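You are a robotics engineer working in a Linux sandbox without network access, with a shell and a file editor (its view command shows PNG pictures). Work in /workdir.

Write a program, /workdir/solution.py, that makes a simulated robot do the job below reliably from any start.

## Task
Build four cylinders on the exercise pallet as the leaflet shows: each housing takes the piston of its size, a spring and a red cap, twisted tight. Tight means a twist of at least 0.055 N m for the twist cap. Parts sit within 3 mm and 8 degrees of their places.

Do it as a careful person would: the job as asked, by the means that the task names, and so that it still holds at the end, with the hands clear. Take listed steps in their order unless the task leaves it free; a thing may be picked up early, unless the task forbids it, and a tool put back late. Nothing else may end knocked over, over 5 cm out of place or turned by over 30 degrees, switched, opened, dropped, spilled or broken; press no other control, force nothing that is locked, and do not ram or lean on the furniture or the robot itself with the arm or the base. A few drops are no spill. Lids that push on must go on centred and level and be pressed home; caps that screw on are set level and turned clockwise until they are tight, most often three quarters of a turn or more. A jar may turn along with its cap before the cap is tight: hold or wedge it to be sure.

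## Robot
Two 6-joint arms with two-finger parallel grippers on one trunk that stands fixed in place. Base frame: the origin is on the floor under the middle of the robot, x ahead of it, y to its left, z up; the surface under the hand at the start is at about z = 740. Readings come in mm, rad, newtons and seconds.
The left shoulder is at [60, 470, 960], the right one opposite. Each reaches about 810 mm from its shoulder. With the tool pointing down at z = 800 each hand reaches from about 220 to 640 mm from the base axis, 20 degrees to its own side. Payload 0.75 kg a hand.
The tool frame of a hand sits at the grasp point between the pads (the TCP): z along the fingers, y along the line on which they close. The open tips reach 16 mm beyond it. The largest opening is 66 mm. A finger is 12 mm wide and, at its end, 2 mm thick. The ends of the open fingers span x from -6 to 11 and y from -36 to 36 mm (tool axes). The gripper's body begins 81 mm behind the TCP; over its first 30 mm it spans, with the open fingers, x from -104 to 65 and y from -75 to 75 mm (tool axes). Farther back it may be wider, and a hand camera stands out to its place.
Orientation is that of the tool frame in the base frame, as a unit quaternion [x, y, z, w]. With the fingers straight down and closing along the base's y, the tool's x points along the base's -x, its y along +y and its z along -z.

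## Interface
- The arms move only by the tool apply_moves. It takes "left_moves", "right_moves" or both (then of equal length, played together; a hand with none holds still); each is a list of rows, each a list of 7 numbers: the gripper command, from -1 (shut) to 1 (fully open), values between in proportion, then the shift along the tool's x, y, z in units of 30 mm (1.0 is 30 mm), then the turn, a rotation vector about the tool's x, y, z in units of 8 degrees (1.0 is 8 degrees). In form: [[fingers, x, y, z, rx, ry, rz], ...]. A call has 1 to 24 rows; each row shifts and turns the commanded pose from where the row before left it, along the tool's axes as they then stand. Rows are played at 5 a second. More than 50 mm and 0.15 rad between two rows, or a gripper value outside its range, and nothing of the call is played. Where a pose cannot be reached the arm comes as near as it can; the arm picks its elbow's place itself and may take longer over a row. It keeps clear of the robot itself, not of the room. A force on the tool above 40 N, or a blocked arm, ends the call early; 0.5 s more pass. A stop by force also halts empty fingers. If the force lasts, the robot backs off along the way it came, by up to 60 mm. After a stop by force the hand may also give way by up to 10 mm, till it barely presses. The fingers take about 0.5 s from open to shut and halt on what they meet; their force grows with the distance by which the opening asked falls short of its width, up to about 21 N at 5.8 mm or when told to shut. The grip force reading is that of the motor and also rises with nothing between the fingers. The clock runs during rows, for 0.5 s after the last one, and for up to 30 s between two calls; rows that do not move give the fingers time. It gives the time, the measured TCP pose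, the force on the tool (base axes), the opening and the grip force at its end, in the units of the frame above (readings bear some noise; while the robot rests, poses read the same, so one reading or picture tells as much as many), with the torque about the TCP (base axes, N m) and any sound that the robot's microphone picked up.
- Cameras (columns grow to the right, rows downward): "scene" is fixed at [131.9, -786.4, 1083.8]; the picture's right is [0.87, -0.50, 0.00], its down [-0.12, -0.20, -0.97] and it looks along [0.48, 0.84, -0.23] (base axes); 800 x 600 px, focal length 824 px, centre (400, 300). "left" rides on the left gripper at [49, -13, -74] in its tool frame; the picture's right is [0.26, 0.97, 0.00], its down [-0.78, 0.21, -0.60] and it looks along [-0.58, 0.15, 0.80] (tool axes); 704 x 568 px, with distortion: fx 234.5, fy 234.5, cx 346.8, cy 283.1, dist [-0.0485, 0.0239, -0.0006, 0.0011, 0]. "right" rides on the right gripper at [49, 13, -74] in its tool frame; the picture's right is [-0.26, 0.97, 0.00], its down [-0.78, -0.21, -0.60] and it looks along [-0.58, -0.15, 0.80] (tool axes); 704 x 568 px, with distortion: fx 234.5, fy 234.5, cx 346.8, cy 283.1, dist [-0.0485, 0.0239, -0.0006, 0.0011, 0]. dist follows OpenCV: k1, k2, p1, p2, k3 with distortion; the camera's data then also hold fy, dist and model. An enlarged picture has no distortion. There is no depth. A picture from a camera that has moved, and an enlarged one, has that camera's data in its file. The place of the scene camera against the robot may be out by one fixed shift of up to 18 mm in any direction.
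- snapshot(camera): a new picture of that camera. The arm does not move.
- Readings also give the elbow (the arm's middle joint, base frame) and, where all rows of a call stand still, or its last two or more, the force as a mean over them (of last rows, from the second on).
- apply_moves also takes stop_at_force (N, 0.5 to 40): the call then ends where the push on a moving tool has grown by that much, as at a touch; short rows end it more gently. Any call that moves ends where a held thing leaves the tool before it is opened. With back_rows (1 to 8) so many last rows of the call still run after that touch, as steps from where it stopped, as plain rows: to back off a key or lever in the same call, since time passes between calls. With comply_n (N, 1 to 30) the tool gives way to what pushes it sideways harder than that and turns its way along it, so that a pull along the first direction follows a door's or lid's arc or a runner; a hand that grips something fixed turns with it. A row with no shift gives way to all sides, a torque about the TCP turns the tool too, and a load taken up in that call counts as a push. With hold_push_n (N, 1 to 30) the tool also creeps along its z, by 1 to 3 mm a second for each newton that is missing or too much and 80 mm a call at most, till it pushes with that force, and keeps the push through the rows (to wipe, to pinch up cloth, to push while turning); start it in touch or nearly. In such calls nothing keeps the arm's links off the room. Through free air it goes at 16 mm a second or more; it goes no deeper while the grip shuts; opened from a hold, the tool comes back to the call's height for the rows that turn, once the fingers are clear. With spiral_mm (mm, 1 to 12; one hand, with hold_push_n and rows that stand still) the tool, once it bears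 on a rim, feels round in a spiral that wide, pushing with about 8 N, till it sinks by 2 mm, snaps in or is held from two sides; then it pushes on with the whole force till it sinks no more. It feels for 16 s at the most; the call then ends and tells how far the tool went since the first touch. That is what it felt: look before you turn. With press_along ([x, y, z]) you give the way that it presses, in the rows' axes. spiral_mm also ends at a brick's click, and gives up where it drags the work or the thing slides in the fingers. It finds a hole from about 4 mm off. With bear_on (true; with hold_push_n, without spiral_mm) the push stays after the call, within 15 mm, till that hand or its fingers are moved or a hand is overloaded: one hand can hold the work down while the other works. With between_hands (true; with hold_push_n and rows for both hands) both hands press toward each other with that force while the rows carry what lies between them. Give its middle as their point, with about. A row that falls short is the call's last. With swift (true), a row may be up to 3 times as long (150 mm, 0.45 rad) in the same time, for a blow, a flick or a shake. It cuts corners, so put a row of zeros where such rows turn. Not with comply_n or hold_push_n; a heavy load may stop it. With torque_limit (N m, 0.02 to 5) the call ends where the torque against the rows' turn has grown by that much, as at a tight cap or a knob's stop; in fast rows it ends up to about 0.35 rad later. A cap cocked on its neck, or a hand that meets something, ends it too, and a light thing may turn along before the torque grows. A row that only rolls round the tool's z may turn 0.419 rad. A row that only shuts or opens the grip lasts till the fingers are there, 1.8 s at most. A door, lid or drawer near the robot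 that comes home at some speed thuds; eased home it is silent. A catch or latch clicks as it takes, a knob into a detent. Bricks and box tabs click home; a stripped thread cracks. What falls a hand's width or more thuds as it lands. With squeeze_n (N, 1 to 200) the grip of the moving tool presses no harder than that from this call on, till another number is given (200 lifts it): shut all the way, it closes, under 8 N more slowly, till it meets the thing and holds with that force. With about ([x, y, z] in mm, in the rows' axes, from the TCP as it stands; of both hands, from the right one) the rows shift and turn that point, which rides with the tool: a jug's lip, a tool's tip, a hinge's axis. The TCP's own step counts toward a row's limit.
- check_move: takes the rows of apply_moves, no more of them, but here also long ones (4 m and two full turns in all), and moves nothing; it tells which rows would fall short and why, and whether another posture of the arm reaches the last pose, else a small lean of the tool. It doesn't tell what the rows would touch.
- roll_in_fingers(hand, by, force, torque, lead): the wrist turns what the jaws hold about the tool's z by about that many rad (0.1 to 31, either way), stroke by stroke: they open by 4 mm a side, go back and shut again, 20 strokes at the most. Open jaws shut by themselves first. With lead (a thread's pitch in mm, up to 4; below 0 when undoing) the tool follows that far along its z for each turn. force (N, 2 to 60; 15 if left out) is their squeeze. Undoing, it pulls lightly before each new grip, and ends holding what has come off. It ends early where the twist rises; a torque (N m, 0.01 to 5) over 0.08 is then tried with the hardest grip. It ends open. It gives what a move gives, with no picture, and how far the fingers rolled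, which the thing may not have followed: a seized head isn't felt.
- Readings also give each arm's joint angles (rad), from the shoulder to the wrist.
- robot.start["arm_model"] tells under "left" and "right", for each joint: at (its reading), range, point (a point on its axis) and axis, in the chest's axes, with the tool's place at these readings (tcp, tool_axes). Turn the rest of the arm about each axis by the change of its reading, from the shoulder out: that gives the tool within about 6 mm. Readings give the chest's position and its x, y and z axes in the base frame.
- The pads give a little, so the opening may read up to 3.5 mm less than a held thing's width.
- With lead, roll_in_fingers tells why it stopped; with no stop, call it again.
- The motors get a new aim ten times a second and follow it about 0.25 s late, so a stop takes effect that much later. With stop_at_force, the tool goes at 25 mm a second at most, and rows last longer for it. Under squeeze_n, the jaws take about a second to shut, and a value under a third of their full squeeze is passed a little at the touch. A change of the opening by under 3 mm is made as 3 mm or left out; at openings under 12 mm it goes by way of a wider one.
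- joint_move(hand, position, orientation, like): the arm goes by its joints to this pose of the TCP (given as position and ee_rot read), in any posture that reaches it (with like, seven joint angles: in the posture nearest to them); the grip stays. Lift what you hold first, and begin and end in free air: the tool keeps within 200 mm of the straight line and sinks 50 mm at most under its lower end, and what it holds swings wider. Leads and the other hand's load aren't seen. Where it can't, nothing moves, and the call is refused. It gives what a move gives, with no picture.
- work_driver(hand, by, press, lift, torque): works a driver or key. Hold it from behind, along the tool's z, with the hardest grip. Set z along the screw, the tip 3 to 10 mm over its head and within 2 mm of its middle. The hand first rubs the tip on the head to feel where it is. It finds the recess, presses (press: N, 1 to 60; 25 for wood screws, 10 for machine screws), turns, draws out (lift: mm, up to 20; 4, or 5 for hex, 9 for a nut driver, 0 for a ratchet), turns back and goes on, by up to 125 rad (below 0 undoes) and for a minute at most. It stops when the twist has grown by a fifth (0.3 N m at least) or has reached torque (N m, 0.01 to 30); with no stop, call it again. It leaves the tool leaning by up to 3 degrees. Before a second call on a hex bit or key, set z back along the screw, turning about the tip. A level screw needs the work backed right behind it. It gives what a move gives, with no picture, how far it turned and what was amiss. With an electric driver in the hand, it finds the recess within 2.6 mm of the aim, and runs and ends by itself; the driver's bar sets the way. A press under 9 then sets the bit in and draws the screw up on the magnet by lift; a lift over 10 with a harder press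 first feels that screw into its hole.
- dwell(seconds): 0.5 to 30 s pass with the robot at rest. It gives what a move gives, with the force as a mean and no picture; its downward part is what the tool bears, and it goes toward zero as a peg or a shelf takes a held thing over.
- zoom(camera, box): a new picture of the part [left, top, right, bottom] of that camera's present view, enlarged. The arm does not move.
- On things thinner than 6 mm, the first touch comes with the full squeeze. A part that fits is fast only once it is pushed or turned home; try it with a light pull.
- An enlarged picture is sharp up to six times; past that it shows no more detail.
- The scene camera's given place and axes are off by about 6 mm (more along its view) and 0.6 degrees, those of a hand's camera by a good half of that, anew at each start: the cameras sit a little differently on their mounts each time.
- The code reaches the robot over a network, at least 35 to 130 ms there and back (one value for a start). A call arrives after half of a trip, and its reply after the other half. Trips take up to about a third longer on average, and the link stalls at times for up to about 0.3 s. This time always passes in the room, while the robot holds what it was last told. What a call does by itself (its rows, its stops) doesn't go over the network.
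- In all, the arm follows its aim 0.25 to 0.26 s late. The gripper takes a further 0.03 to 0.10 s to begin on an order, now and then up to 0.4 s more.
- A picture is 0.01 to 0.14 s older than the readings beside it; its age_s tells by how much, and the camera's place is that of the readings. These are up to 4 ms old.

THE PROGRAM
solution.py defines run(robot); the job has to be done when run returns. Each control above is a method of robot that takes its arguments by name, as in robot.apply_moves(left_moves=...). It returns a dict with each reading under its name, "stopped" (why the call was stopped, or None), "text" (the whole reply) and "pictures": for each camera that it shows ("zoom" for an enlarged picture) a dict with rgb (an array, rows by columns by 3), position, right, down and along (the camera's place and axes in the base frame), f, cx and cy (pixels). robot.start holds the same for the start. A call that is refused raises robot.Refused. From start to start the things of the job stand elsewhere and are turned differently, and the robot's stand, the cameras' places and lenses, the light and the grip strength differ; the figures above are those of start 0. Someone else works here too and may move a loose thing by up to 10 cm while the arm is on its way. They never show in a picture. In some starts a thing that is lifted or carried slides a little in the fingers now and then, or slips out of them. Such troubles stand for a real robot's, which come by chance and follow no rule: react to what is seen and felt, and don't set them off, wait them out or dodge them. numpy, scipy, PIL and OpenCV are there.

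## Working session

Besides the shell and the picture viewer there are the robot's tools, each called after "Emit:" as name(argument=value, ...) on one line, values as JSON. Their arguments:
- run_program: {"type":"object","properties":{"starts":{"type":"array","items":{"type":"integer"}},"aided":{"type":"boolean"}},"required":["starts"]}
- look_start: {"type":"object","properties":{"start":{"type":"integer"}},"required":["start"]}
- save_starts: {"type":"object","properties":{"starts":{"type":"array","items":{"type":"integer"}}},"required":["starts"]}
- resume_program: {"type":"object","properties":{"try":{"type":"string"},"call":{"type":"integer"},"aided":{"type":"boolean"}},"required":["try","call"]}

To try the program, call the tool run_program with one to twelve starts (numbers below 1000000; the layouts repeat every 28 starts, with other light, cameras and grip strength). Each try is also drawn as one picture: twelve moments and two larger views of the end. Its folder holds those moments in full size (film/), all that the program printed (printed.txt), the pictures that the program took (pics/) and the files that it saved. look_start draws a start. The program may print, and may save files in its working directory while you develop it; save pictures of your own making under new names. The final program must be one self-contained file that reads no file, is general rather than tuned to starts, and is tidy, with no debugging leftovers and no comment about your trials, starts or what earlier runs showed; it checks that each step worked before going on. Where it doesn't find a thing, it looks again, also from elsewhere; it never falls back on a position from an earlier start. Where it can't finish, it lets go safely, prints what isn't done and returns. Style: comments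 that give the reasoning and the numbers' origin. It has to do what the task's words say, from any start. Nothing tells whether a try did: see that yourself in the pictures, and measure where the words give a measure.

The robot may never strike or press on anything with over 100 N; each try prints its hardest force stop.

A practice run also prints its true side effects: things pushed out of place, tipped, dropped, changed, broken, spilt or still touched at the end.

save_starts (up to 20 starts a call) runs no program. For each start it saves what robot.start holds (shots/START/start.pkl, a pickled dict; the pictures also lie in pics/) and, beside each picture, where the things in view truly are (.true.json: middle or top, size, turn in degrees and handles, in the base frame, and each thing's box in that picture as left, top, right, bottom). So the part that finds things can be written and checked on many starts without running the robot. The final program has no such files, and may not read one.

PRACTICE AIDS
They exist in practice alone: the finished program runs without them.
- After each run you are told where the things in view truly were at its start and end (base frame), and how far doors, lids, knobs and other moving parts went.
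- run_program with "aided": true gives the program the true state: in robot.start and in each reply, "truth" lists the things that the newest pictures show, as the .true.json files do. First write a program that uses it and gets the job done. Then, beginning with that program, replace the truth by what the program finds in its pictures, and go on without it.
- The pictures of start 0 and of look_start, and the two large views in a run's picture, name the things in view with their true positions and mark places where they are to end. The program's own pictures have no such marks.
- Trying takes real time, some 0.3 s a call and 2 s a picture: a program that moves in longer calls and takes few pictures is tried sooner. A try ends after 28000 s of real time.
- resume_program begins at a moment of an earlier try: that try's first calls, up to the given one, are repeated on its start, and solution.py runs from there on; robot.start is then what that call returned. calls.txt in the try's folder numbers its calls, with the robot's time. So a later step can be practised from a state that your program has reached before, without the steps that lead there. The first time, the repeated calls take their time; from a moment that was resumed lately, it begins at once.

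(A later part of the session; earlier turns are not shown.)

```bash
cd /workdir; cat src/d_arm.py; cat go.sh L.sh mk.py sm.sh
```

```text
from c_parts import *  # DEV
# ---------------------------------------------------------------- the arms
# Lengths as robot.start["arm_model"] gives them. All six joints are counted
# here alike for both arms: three about z, three about y.

SHOULDER = {"left": np.array([60.0, 470, 960]), "right": np.array([60.0, -470, 960])}
UPPER, FORE, WRIST = np.array([59.55, 0, 300]), 300.0, 199.7
TIP = pose(p=(2.5, 0, 16))  # the hand's frame in the tool's
# The joints' ends, and the ranges for planning: these leave room for corrections,
# and keep the elbow and the wrist from getting straight.
ENDS = np.array([[-3.05, -1.81, 0.22, -3.05, 0.02, -3.05], [3.05, 1.22, 3.1, 3.05, 2.19, 3.05]])
RANGES = np.array([[-2.7, -1.7, 0.48, -2.7, 0.25, -2.7], [2.7, 1.2, 2.95, 2.7, 2.1, 2.7]])
# A joint moves only once its aim leads it by its band of friction (rad), and
# bears a load by leading further (N m per rad). Both are from the readings.
BAND = np.array([2.0, 17, 10.5, 3.5, 3.5, 3.5]) / 1000
STIFFNESS = np.array([67.0, 235, 270, 15, 122, 10])


def about_y(a):
    return np.array([[np.cos(a), 0, np.sin(a)], [0, 1, 0], [-np.sin(a), 0, np.cos(a)]])


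def about_z(a):
    return np.array([[np.cos(a), -np.sin(a), 0], [np.sin(a), np.cos(a), 0], [0, 0, 1]])


def forward(side, q):
    A = about_z(q[0]) @ about_y(q[1])
    B = A @ about_y(q[2])
    R = B @ about_z(q[3]) @ about_y(q[4]) @ about_z(q[5])
    return pose(R, SHOULDER[side] + A @ UPPER + B[:, 2] * FORE + R[:, 2] * WRIST)


def inverse(side, T):
    """The joints for a pose of the tool; out of reach, the elbow is straight."""
    w = T[:3, 3] - T[:3, 2] * WRIST - SHOULDER[side]
    upper, kink = norm(UPPER), np.arctan2(UPPER[0], UPPER[2])
    bend = np.arccos(np.clip((w @ w - upper ** 2 - FORE ** 2) / (2 * upper * FORE), -1, 1))
    az = np.arctan2(w[1], w[0])
    lift = np.arctan2(np.hypot(*w[:2]), w[2]) - np.arctan2(FORE * np.sin(bend), upper + FORE * np.cos(bend))
    M = (about_z(az) @ about_y(lift + bend)).T @ T[:3, :3]
    return np.array([az, lift - kink, bend + kink, np.arctan2(M[1, 2], M[0, 2]),
                     np.arccos(np.clip(M[2, 2], -1, 1)), np.arctan2(M[2, 1], -M[2, 0])])


def within(q, bounds):
    return (q > bounds[0]).all() and (q < bounds[1]).all()


def leaning(az, lean, roll=0.0):
    """Axes of a hand that points down, leaning toward az, its camera below."""
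    return about_z(az) @ about_y(np.pi - lean) @ about_z(roll)


def camera_of(picture):
    axes = np.c_[picture["right"], picture["down"], picture["along"]]
    return pose(Rotation.from_matrix(axes).as_matrix(), picture["position"])


class Mishap(Exception):
    """Something went wrong that another try may mend."""


class Arm:
    def __init__(self, robot, side):
        self.robot, self.side = robot, side
        self.errors = np.zeros(12)  # joint offsets, turn of the camera, shift of the shoulder
        self.read(robot.start)
        self.lens = {k: v for k, v in robot.start["pictures"][side].items() if k != "rgb"}
        self.size = np.array(robot.start["pictures"][side]["rgb"].shape[1::-1], float)
        self.given_mount = inv(self.hand) @ camera_of(self.lens)
        self.aim, self.opening = forward(side, self.q), 66.0
        self.sag = np.array([0, -0.012, 0, 0, -0.002, 0])  # the middle of each band, learnt as it goes
        self.way = np.zeros(6)  # the way each joint last moved
        self.adrift = False
        self.home = pose(leaning(0, 0), [330, 0.7 * SHOULDER[side][1], 900])
        self.table = np.full(3, 128.0)  # the table's colour in its camera
        self.held = None  # the part in the fingers, its pose in the hand's frame
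        self.span = 0.0  # its width between them

    def read(self, reply):
        """The joints are worked out from the tool's pose, which reads finer than they do."""
        R = Rotation.from_quat(reply[self.side + "_ee_rot"]).as_matrix()
        self.q = inverse(self.side, pose(R, reply[self.side + "_position"]))
        self.width = reply[self.side + "_width"]
        self.reply = reply

    def hand_at(self, q, errors=None):
        e = self.errors if errors is None else errors
        return shifted(forward(self.side, q + e[:6]), e[9:]) @ TIP

    def mount(self, errors=None):
        return pose(rot((self.errors if errors is None else errors)[6:9])) @ self.given_mount

    @property
    def hand(self):
        return self.hand_at(self.q)

    @property
    def load(self):
        """The held part, in the base frame."""
        return Part(self.held.kind, self.hand @ self.held.pose)

    def joints(self, H):
        return inverse(self.side, shifted(H @ inv(TIP), -self.errors[9:])) - self.errors[:6]

    def reaches(self, H):
        return within(self.joints(H), RANGES)

    def bearing(self, p):
        """The azimuth of a point, seen from the shoulder."""
        return np.arctan2(p[1] - SHOULDER[self.side][1], p[0] - SHOULDER[self.side][0])

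    def slant(self, p, outward=0.6):
        """A way down to p, per mm of height, on which waist, shoulder and elbow
        all keep moving, so that none rests somewhere within its band."""
        return outward * (level(self.bearing(p)) + level(self.bearing(p) + np.pi / 2) / 3) - UP

    def play(self, aims, **options):
        """Send the tool's commanded pose through these poses, a row to each."""
        poses, rows = [self.aim], []
        for T in aims:
            d, a = apart(poses[-1], T)
            n = int(max(d / 48, a / 0.14)) + 1  # a row's limits are 50 mm and 0.15 rad
            poses += [between(poses[-1], T, (k + 1) / n) for k in range(n)]
        for A, B in zip(poses, poses[1:]):
            if not within(inverse(self.side, B), ENDS):
                raise Mishap("a joint would come to its end")
            step = inv(A) @ B
            rows.append([float(x) for x in (self.opening / 33 - 1, *step[:3, 3] / 30, *rotvec(step[:3, :3]) / (8 * DEG))])
        for k in range(0, len(rows), 24):
            self.read(self.robot.apply_moves(**{self.side + "_moves": rows[k:k + 24]}, **options))
            self.aim = poses[min(k + 24, len(rows))]
            if self.reply["stopped"]:
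                self.halted()
            if "out of reach" in self.reply["text"]:
                self.fall_short()

    def aim_for(self, q):
        return forward(self.side, np.clip(q, ENDS[0] + 0.01, ENDS[1] - 0.01))

    def halted(self):
        """After a stop the commanded pose is the measured one."""
        self.aim, self.way = self.aim_for(self.q), np.zeros(6)
        raise Mishap(self.reply["stopped"])

    def fall_short(self):
        """The robot has then changed its commanded pose, which can only be guessed until anchor sets it."""
        self.aim, self.way, self.adrift = self.aim_for(self.q + self.sag), np.zeros(6), True
        raise Mishap("the arm fell short")

    def anchor(self):
        """Set the commanded pose outright, in free air. Close to the trunk that is refused, so poses ahead and above are tried too."""
        quaternion = Rotation.from_matrix(self.aim[:3, :3]).as_quat().tolist()
        for aim in [shifted(self.aim, [away, 0, away]) for away in (0, 40, 80)]:
            if self.adrift:
                with suppress(self.robot.Refused):
                    self.read(self.robot.joint_move(hand=self.side, position=aim[:3, 3].tolist(), orientation=quaternion,
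                                                    like=self.reply[self.side + "_joint angles"]))
                    self.aim, self.adrift = aim, False
                    if self.reply["stopped"]:
                        self.halted()

    def follow(self, path, first=()):
        """Lead the joints along a path of readings, after playing the aims first."""
        aims, last = [*first], self.q
        for q in path:
            moving = abs(q - last) > 0.0009
            self.way = np.where(moving, np.sign(q - last), self.way)
            last = np.where(moving, q, last)
            aims.append(self.aim_for(q + self.sag + self.way * BAND))
        self.play(aims + aims[-1:])
        d, a = apart(self.hand, self.hand_at(path[-1]))
        if d > 15 or a > 0.05: note("LAG", self.side, d, a)  # DEV
        if (d > 35 or a > 0.1) and not self.adrift:  # friction makes half of that at the most
            self.fall_short()
        self.sag += 0.15 * np.clip(path[-1] - self.q, -0.02, 0.02)

    def arc(self, q, lift=0.0):
        """Joints on the way to q, easing in and out at 5 rows a second. The
        shoulder rises by lift (rad) first, and comes down last."""
        d, a = apart(self.hand, self.hand_at(q))
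        n = int(max(d / 30, a / 0.09, abs(q - self.q).max() / 0.12) + 25 * lift) + 2
        t = np.linspace(0, 1, n + 1)[1:, None]
        along = (1 - np.cos(np.pi * t)) / 2
        if lift:
            along = (1 - np.cos(np.pi * np.clip(1.25 * t - 0.125, 0, 1))) / 2
        return list(self.q + (q - self.q) * along - lift * np.sin(np.pi * t) * np.eye(6)[1])

    def line(self, A, B, step):
        """Joints on the straight way from A to B, step mm apart."""
        d, a = apart(A, B)
        n = int(max(d / step, a / 0.06)) + 1
        return [self.joints(between(A, B, (k + 1) / n)) for k in range(n)]

    def glide(self, H, step=6.0):
        self.follow(self.line(self.hand, H, step))

    def rise(self, height):
        """Go up, the shoulder first. Its band is the widest: till its aim
        has crossed that, the other joints would only drag the hand sideways."""
        now = inverse(self.side, self.aim)
        self.follow(self.line(shifted(self.hand, 12 * UP), shifted(self.hand, height * UP), 5),
                    [self.aim_for(now - [0, a, 0, 0, 0, 0]) for a in (0.015, 0.03, 0.042, 0.054)])

    @property
    def lag(self):
        """How far the hand is above its command. Each mm that it grows at a touch is about 0.7 N."""
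        return self.hand[2, 3] - self.aim[2, 3]

    def shift(self, d, step=3.0):
        """Shift the command alone: the wrist's aims then pick up no noise."""
        n = int(norm(d) / step) + 1
        self.play([shifted(self.aim, np.multiply(d, (k + 1) / n)) for k in range(n)])

    def home_in(self, H, way, bounds, point=(0, 0, 0)):
        """Bring a point of the hand down the way to where H has it. A small correcting step would leave
        some joints stuck and jerk others, so after a miss it backs off and comes
        down again with its command corrected. True once it is within bounds (outward, sideways, up)."""
        def missing():
            return apply(self.hand, point) - apply(H, point)

        if missing()[2] > 10:
            self.glide(shifted(H, -10 * way))
        lags = []
        for _ in range(7):
            # A good part of each miss is chance, so it is corrected by two thirds.
            end = shifted(self.aim, -missing() * (1 if missing()[2] > 6 else 0.67))
            aims = [shifted(end, -way * h) for h in (14, 10, 6.5, 3.5, 1.2, 0)]
            if missing()[2] > 6:
                aims = aims[2:]
            else:  # each joint's aim has to cross its band before the joint turns back
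                now = inverse(self.side, self.aim)
                back = inverse(self.side, aims[0]) - now
                slack = np.clip(4 * back, -2 * BAND, 2 * BAND) - [0, 0.004, 0, 0, 0, 0]
                aims = [forward(self.side, now + slack + back * t) for t in (0.3, 0.7, 1)] + aims
            self.play(aims)
            miss = missing() @ about_z(self.bearing(H[:3, 3]))
            note("    home", miss)  # DEV
            if (abs(miss) < bounds).all():
                return True
            lags.append(self.lag)
            if lags[-1] > lags[0] + 6:  # it is resting on something
                break
        return False

    def bearing_down(self, H, force, onward=None):
        """The aim at which the hand stands at H and presses straight down with
        this force, its joints on the point of moving toward the pose onward."""
        q = self.joints(H)
        lever = np.array([H[2, 3] - self.hand_at(q + 1e-4 * e)[2, 3] for e in np.eye(6)]) * 10  # in m
        way = 0 if onward is None else np.clip((self.joints(onward) - q) / 0.002, -1, 1)
        return forward(self.side, q + self.sag + way * np.minimum(BAND, 0.008) + force * lever / STIFFNESS)

    def twist(self, p):
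        """The torque on the tool about the upright through p, in N m; it includes the joints' friction."""
        lever = ((self.hand @ inv(TIP))[:3, 3] - p) / 1000
        return (self.reply[self.side + "_ft_torque"] + np.cross(lever, self.reply[self.side + "_force"]))[2]

    def fingers(self, opening, squeeze=200):
        self.opening = min(opening, 66.0)
        self.play([self.aim] * 3, squeeze_n=squeeze)

    def look(self, point=None, half=None):
        """A picture; given a point, enlarged to half mm on each side of it."""
        if point is None:
            picture = self.robot.snapshot(camera=self.side)["pictures"][self.side]
        else:
            L = self.lens
            d = apply(inv(self.hand @ self.mount()), point)
            across = unit(np.cross([0, 1, 0], d))
            rim = [d + s * half * v for v in (across, unit(np.cross(d, across))) for s in (1, -1)]
            K = np.array([[L["f"], 0, L["cx"]], [0, L["fy"], L["cy"]], [0, 0, 1]])
            uv = cv2.projectPoints(np.array(rim), np.zeros(3), np.zeros(3), K, np.array(L["dist"]))[0][:, 0]
            box = self.size * np.clip((np.ptp(uv, axis=0) / self.size).max(), 1 / 6, 0.99)  # sharp up to six times
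            corner = np.clip((uv.min(0) + uv.max(0) - box) / 2, 0, self.size - box - 0.01)
            picture = self.robot.zoom(camera=self.side, box=[float(x) for x in (*corner, *corner + box)])["pictures"]["zoom"]
        view = View(picture, self.hand @ self.mount(), self.table)
        view.covers = [(Fingers(self.width), self.hand)]
        return view
#!/bin/bash
# go.sh [resume-run ck] stop
if [ $# -ge 3 ]; then R="resume='$1/ck_$2.pkl',"; grep "===== ${2//_/ }" runs/$1/log.txt; S=$3; else R=""; S=$1; fi
printf "import sys; sys.path.insert(0,'/workdir')\nimport devrun\ndef run(robot): devrun.main(robot,${R}stop='$S')\n" > /workdir/solution.py
cd /workdir; python3 -c "import devrun"
#!/bin/bash
# L.sh RUN_startS from to [drop-regex]
echo "## $1"; awk -v a=$2 -v b=$3 '{n=substr($1,2)+0; if(n>=a&&n<=b)print}' /workdir/runs/$1/log.txt | grep -v "travel\|recognise [a-z ]* 0\.[0-4]\|home \[\|${4:-zzzz}" | cut -c1-${5:-140} | tr -s ' '
import cv2,numpy as np,sys,glob
ims=[]; W=int(sys.argv[1]); C=1600//W
for a in sys.argv[2:]:
    r,n=a.split(':'); f=glob.glob('runs/%s*/x%04d_*.jpg'%(r,int(n)))[0]
    im=cv2.imread(f); im=(255*(im/255.)**.7).astype(np.uint8); im=cv2.resize(im,(W,W*568//704),interpolation=cv2.INTER_AREA); cv2.putText(im,r[-3:]+f.split('/')[-1][1:-4],(5,18),0,.55,(255,255,255),2); ims.append(im)
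while len(ims)%C and len(ims)>C: ims.append(0*ims[0])
cv2.imwrite('v/m.png',np.vstack([np.hstack(ims[i:i+C]) for i in range(0,len(ims),C)]))
#!/bin/bash
for d in /workdir/runs/${1}_*; do echo "## $(basename $d) $(grep '=====' $d/log.txt | tail -1) $(grep cpu $d/log.txt | cut -d' ' -f2-)"; grep "MISHAP\|CHAOS\|SOUND\|GONE\|astray\|False\|Error\|Unfinished\|spare -\|LAG" $d/log.txt | cut -c1-${2:-110} | uniq -f1 | head -${3:-14}; grep GAIN $d/log.txt | cut -d' ' -f4- | tr '\n' '|'; echo; done
```

View /workdir/runs/074_start388/film.png

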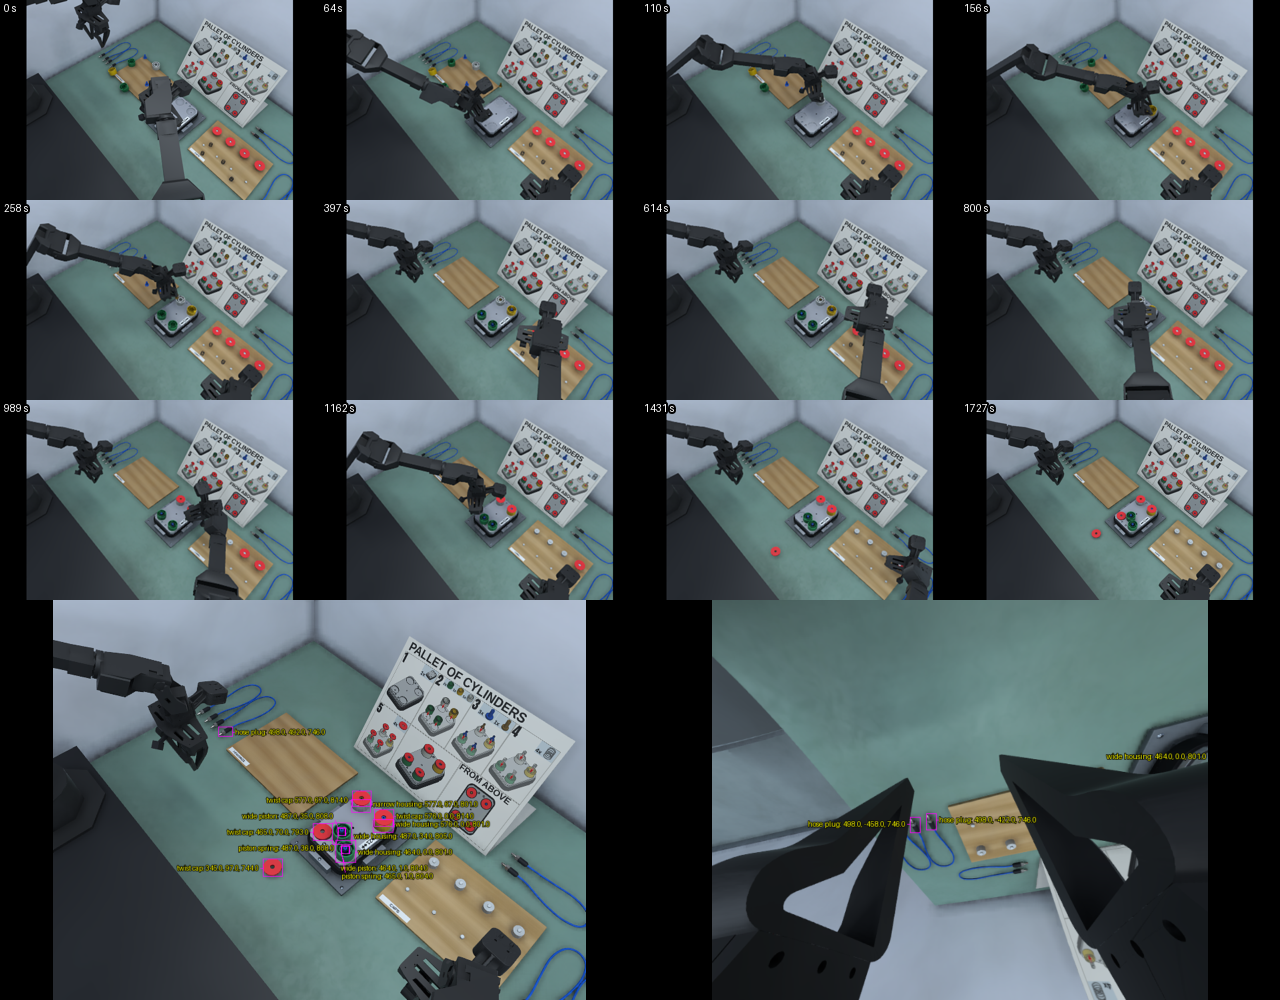

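```bash
cd /workdir; head -c 1200 runs/074_start388/calls.txt; echo; awk '{print}' runs/074_start388/calls.txt | awk -F'[ \t]+' '{print}' | cut -c1-150 | sed -n '760,900p'; ls runs/074_start388/pics | tail -5
```

```text
1 3.2 s apply_moves
2 3.3 s snapshot
3 4.7 s apply_moves
4 4.8 s zoom
5 6.8 s apply_moves
6 6.8 s zoom
7 8.4 s apply_moves
8 10.8 s apply_moves
9 10.8 s snapshot
10 12.4 s apply_moves
11 12.5 s zoom
12 14.0 s apply_moves
13 14.1 s zoom
14 15.6 s apply_moves
15 19.4 s apply_moves
16 19.4 s zoom
17 23.7 s apply_moves
18 23.8 s zoom
19 27.7 s apply_moves
20 27.8 s zoom
21 31.9 s apply_moves
22 31.9 s zoom
23 36.9 s apply_moves
24 37.0 s zoom
25 41.5 s apply_moves
26 44.9 s apply_moves
27 45.0 s zoom
28 49.8 s apply_moves
29 49.8 s zoom
30 53.8 s apply_moves
31 53.9 s zoom
32 58.3 s apply_moves
33 58.4 s zoom
34 64.0 s apply_moves
35 64.1 s zoom
36 67.5 s apply_moves
37 67.5 s snapshot
38 67.7 s zoom
39 68.7 s zoom
40 69.5 s zoom
41 73.2 s apply_moves
42 73.3 s snapshot
43 73.4 s zoom
44 74.5 s zoom
45 76.8 s apply_moves
46 76.9 s snapshot
47 77.0 s zoom
48 78.3 s zoom
49 79.5 s zoom
50 80.5 s zoom
51 84.0 s apply_moves
52 84.1 s zoom
53 86.3 s apply_moves
54 87.7 s apply_moves
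55 90.1 s apply_moves
56 90.2 s zoom
57 91.8 s apply_moves
58 94.3 s apply_moves
59 97.5 s apply_moves
60 97.6 s zoom
61 99.1 s apply_moves
62 100.4 s apply_moves
63 102.8 s apply_moves
64 103.6 s apply_moves
65
760 1207.5 s snapshot
761 1207.6 s zoom
762 1210.7 s apply_moves
763 1210.8 s zoom
764 1212.2 s apply_moves
765 1214.2 s apply_moves
766 1215.5 s apply_moves
767 1215.6 s zoom
768 1217.2 s apply_moves
769 1219.8 s apply_moves
770 1222.2 s apply_moves
771 1222.2 s zoom
772 1222.4 s zoom
773 1224.0 s apply_moves
774 1225.3 s apply_moves
775 1227.7 s apply_moves
776 1228.5 s apply_moves
777 1229.3 s apply_moves
778 1230.0 s apply_moves
779 1230.1 s zoom
780 1232.5 s apply_moves
781 1233.7 s apply_moves
782 1233.8 s zoom
783 1234.0 s zoom
784 1235.4 s apply_moves
785 1236.8 s apply_moves
786 1239.2 s apply_moves
787 1239.9 s apply_moves
788 1240.7 s apply_moves
789 1241.5 s apply_moves
790 1241.5 s zoom
791 1243.8 s apply_moves
792 1245.0 s apply_moves
793 1245.1 s zoom
794 1245.3 s zoom
795 1246.8 s apply_moves
796 1248.2 s apply_moves
797 1249.0 s apply_moves
798 1249.8 s apply_moves
799 1250.5 s apply_moves
800 1250.6 s zoom
801 1252.9 s apply_moves
802 1254.1 s apply_moves
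803 1254.1 s zoom
804 1254.3 s zoom
805 1255.8 s apply_moves
806 1257.2 s apply_moves
807 1259.5 s apply_moves
808 1261.9 s apply_moves
809 1262.7 s apply_moves
810 1263.5 s apply_moves
811 1264.3 s apply_moves
812 1264.4 s zoom
813 1266.7 s apply_moves
814 1282.7 s apply_moves
815 1282.8 s zoom
816 1284.7 s apply_moves
817 1285.5 s apply_moves
818 1286.9 s apply_moves
819 1289.2 s apply_moves
820 1291.6 s apply_moves
821 1291.7 s snapshot
822 1291.8 s zoom
823 1299.3 s apply_moves
824 1299.4 s zoom
825 1300.8 s apply_moves
826 1302.7 s apply_moves
827 1304.1 s apply_moves
828 1304.2 s zoom
829 1305.8 s apply_moves
830 1308.4 s apply_moves
831 1310.6 s apply_moves
832 1310.6 s zoom
833 1310.8 s zoom
834 1312.4 s apply_moves
835 1313.7 s apply_moves
836 1316.1 s apply_moves
837 1316.9 s apply_moves
838 1317.7 s apply_moves
839 1318.5 s apply_moves
840 1318.5 s zoom
841 1320.8 s apply_moves
842 1322.0 s apply_moves
843 1322.1 s zoom
844 1322.3 s zoom
845 1323.7 s apply_moves
846 1325.1 s apply_moves
847 1327.5 s apply_moves
848 1328.2 s apply_moves
849 1329.0 s apply_moves
850 1329.8 s apply_moves
851 1329.8 s zoom
852 1332.1 s apply_moves
853 1333.3 s apply_moves
854 1333.4 s zoom
855 1333.6 s zoom
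856 1335.0 s apply_moves
857 1336.4 s apply_moves
858 1338.8 s apply_moves
859 1341.2 s apply_moves
860 1341.9 s apply_moves
861 1342.7 s apply_moves
862 1343.6 s apply_moves
863 1343.6 s zoom
864 1345.2 s apply_moves
865 1347.5 s apply_moves
866 1349.8 s apply_moves
867 1349.8 s zoom
868 1352.2 s apply_moves
869 1352.3 s zoom
870 1352.5 s zoom
871 1359.2 s apply_moves
872 1361.8 s apply_moves
873 1361.9 s zoom
874 1363.3 s apply_moves
875 1365.3 s apply_moves
876 1366.6 s apply_moves
877 1366.7 s zoom
878 1368.3 s apply_moves
879 1370.9 s apply_moves
880 1376.3 s apply_moves
881 1378.8 s apply_moves
882 1378.9 s zoom
883 1379.1 s zoom
884 1380.7 s apply_moves
885 1382.0 s apply_moves
886 1384.4 s apply_moves
887 1385.2 s apply_moves
888 1386.0 s apply_moves
889 1386.7 s apply_moves
890 1387.5 s apply_moves
891 1387.6 s zoom
892 1389.9 s apply_moves
893 1407.1 s apply_moves
894 1407.1 s zoom
895 1409.0 s apply_moves
896 1409.8 s apply_moves
897 1410.6 s apply_moves
898 1411.3 s apply_moves
899 1412.1 s apply_moves
900 1413.5 s apply_moves
988_zoom.png
996_zoom.json
996_zoom.png
999_zoom.json
999_zoom.png
```

```bash
cd /workdir; cat > pm.py <<'E'
import cv2,numpy as np,sys,glob,os
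# pm.py WIDTH run from to [step]
W=int(sys.argv[1]); C=1600//W; d=glob.glob('runs/%s*/pics'%sys.argv[2])[0]
fs=sorted(glob.glob(d+'/*.png'),key=lambda f:int(os.path.basename(f).split('_')[0]))
a,b=int(sys.argv[3]),int(sys.argv[4])
fs=[f for f in fs if a<=int(os.path.basename(f).split('_')[0])<=b and (len(sys.argv)<6 or sys.argv[5] in f)]
ims=[]
for f in fs:
    im=cv2.imread(f); im=(255*(im/255.)**.7).astype(np.uint8); im=cv2.resize(im,(W,W*568//704),interpolation=cv2.INTER_AREA); cv2.putText(im,os.path.basename(f)[:-4],(5,18),0,.55,(255,255,255),2); ims.append(im)
while len(ims)%C and len(ims)>C: ims.append(0*ims[0])
cv2.imwrite('v/m.png',np.vstack([np.hstack(ims[i:i+C]) for i in range(0,len(ims),C)])); print(len(fs))
E
sed -n '700,760p' runs/074_start388/calls.txt | tr '\n' '|' | sed 's/apply_moves/m/g'; python3 pm.py 266 074_start388 715 835 zoom
```

```text
700 1120.4 s zoom|701 1127.9 s m|702 1131.9 s m|703 1132.0 s zoom|704 1133.3 s m|705 1135.1 s m|706 1136.5 s m|707 1136.6 s zoom|708 1138.2 s m|709 1140.7 s m|710 1143.3 s m|711 1143.4 s zoom|712 1143.6 s zoom|713 1145.0 s m|714 1146.4 s m|715 1147.2 s m|716 1147.9 s m|717 1148.7 s m|718 1148.8 s zoom|719 1151.1 s m|720 1152.2 s m|721 1152.4 s zoom|722 1152.6 s zoom|723 1154.1 s m|724 1155.5 s m|725 1156.3 s m|726 1157.3 s m|727 1158.0 s m|728 1158.1 s zoom|729 1160.4 s m|730 1161.6 s m|731 1161.7 s zoom|732 1161.9 s zoom|733 1163.3 s m|734 1164.8 s m|735 1165.6 s m|736 1166.3 s m|737 1167.1 s m|738 1167.2 s zoom|739 1169.5 s m|740 1170.7 s m|741 1170.8 s zoom|742 1170.9 s zoom|743 1172.4 s m|744 1173.8 s m|745 1176.1 s m|746 1176.9 s m|747 1177.7 s m|748 1178.5 s m|749 1178.5 s zoom|750 1180.8 s m|751 1196.8 s m|752 1196.8 s zoom|753 1198.7 s m|754 1199.5 s m|755 1200.3 s m|756 1201.0 s m|757 1202.6 s m|758 1205.0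 s m|759 1207.4 s m|760 1207.5 s snapshot|29
```

View /workdir/v/m.png

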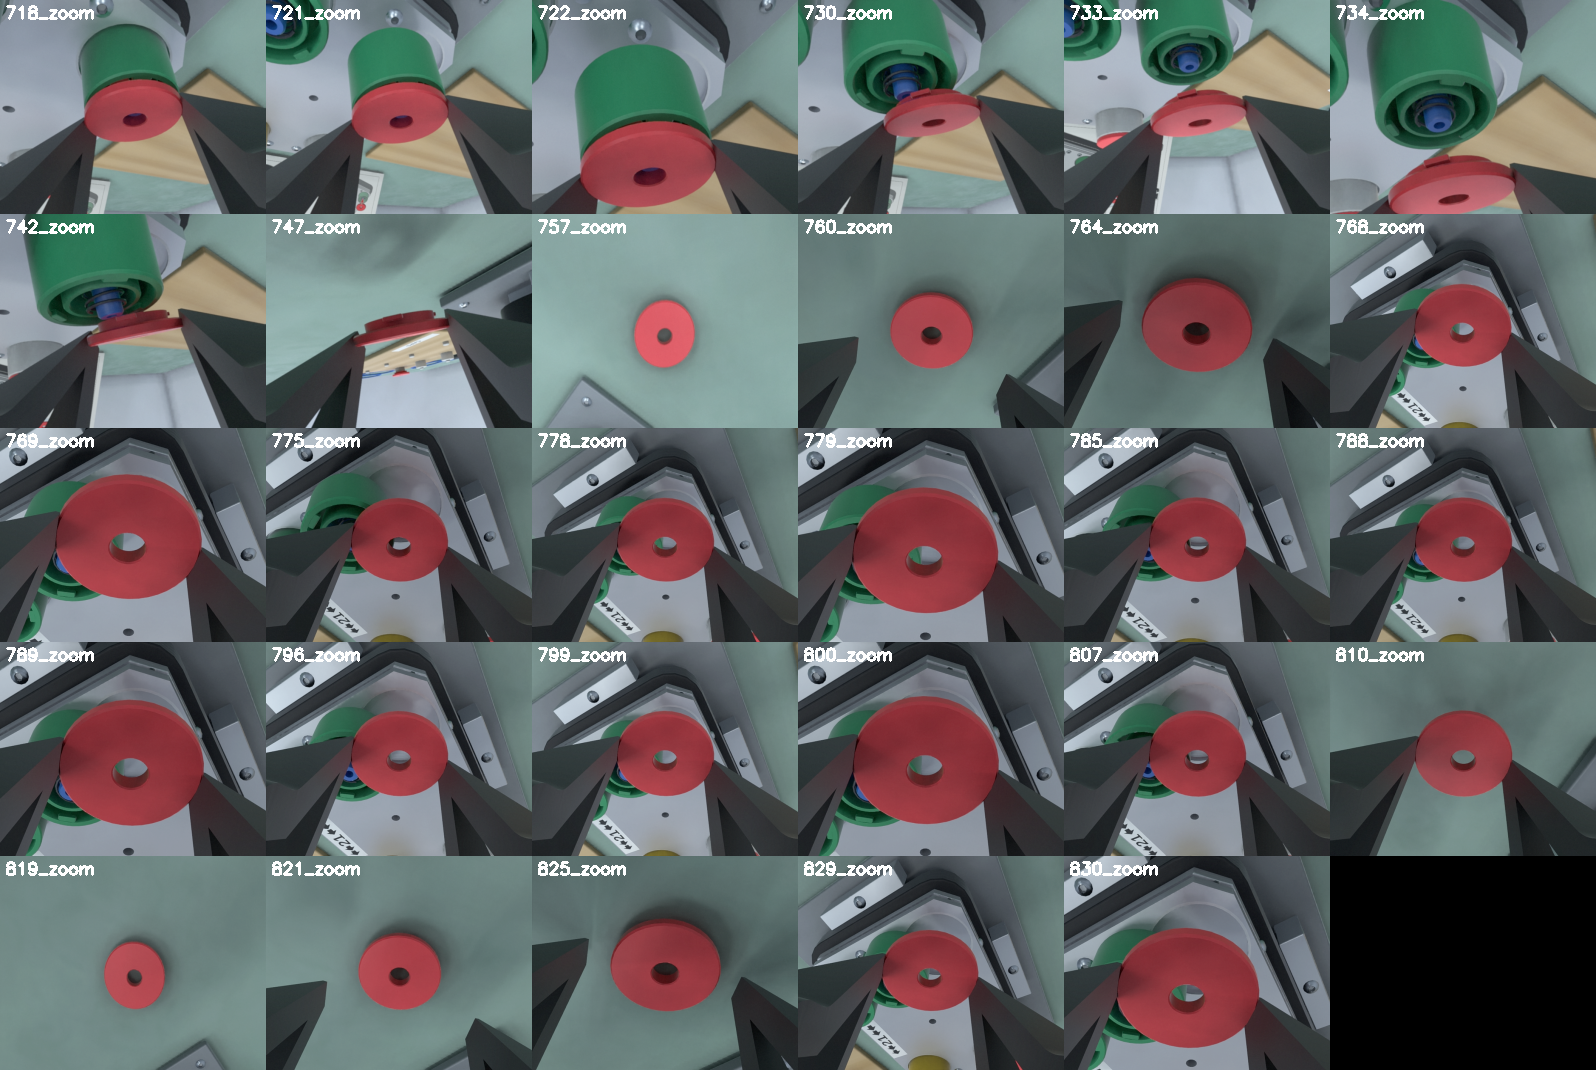

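```bash
cd /workdir; sed -n '640,700p' runs/074_start388/calls.txt | tr '\n' '|' | sed 's/apply_moves/m/g'; python3 pm.py 400 074_start388 680 730 zoom
```

```text
640 1031.7 s m|641 1033.0 s m|642 1035.4 s m|643 1037.8 s m|644 1038.5 s m|645 1039.3 s m|646 1040.1 s m|647 1040.9 s m|648 1041.7 s m|649 1042.5 s m|650 1042.5 s zoom|651 1044.8 s m|652 1046.2 s m|653 1046.2 s zoom|654 1046.4 s zoom|655 1048.0 s m|656 1049.4 s m|657 1050.2 s m|658 1050.9 s m|659 1051.7 s m|660 1052.5 s m|661 1053.4 s m|662 1053.5 s zoom|663 1055.8 s m|664 1057.3 s m|665 1057.4 s zoom|666 1057.6 s zoom|667 1059.0 s m|668 1060.3 s m|669 1062.7 s m|670 1065.1 s m|671 1065.9 s m|672 1066.7 s m|673 1067.4 s m|674 1067.5 s zoom|675 1071.0 s m|676 1072.9 s m|677 1073.0 s zoom|678 1073.2 s zoom|679 1074.8 s m|680 1076.1 s m|681 1078.5 s m|682 1079.4 s m|683 1080.2 s m|684 1081.0 s m|685 1081.7 s m|686 1081.8 s zoom|687 1085.2 s m|688 1103.8 s m|689 1105.3 s m|690 1105.4 s zoom|691 1107.5 s m|692 1108.3 s m|693 1109.1 s m|694 1109.8 s m|695 1110.6 s m|696 1112.8 s m|697 1115.2 s m|698 1120.2 s m|699 1120.3 s snapshot|700 1120.4 s zoom|13
```

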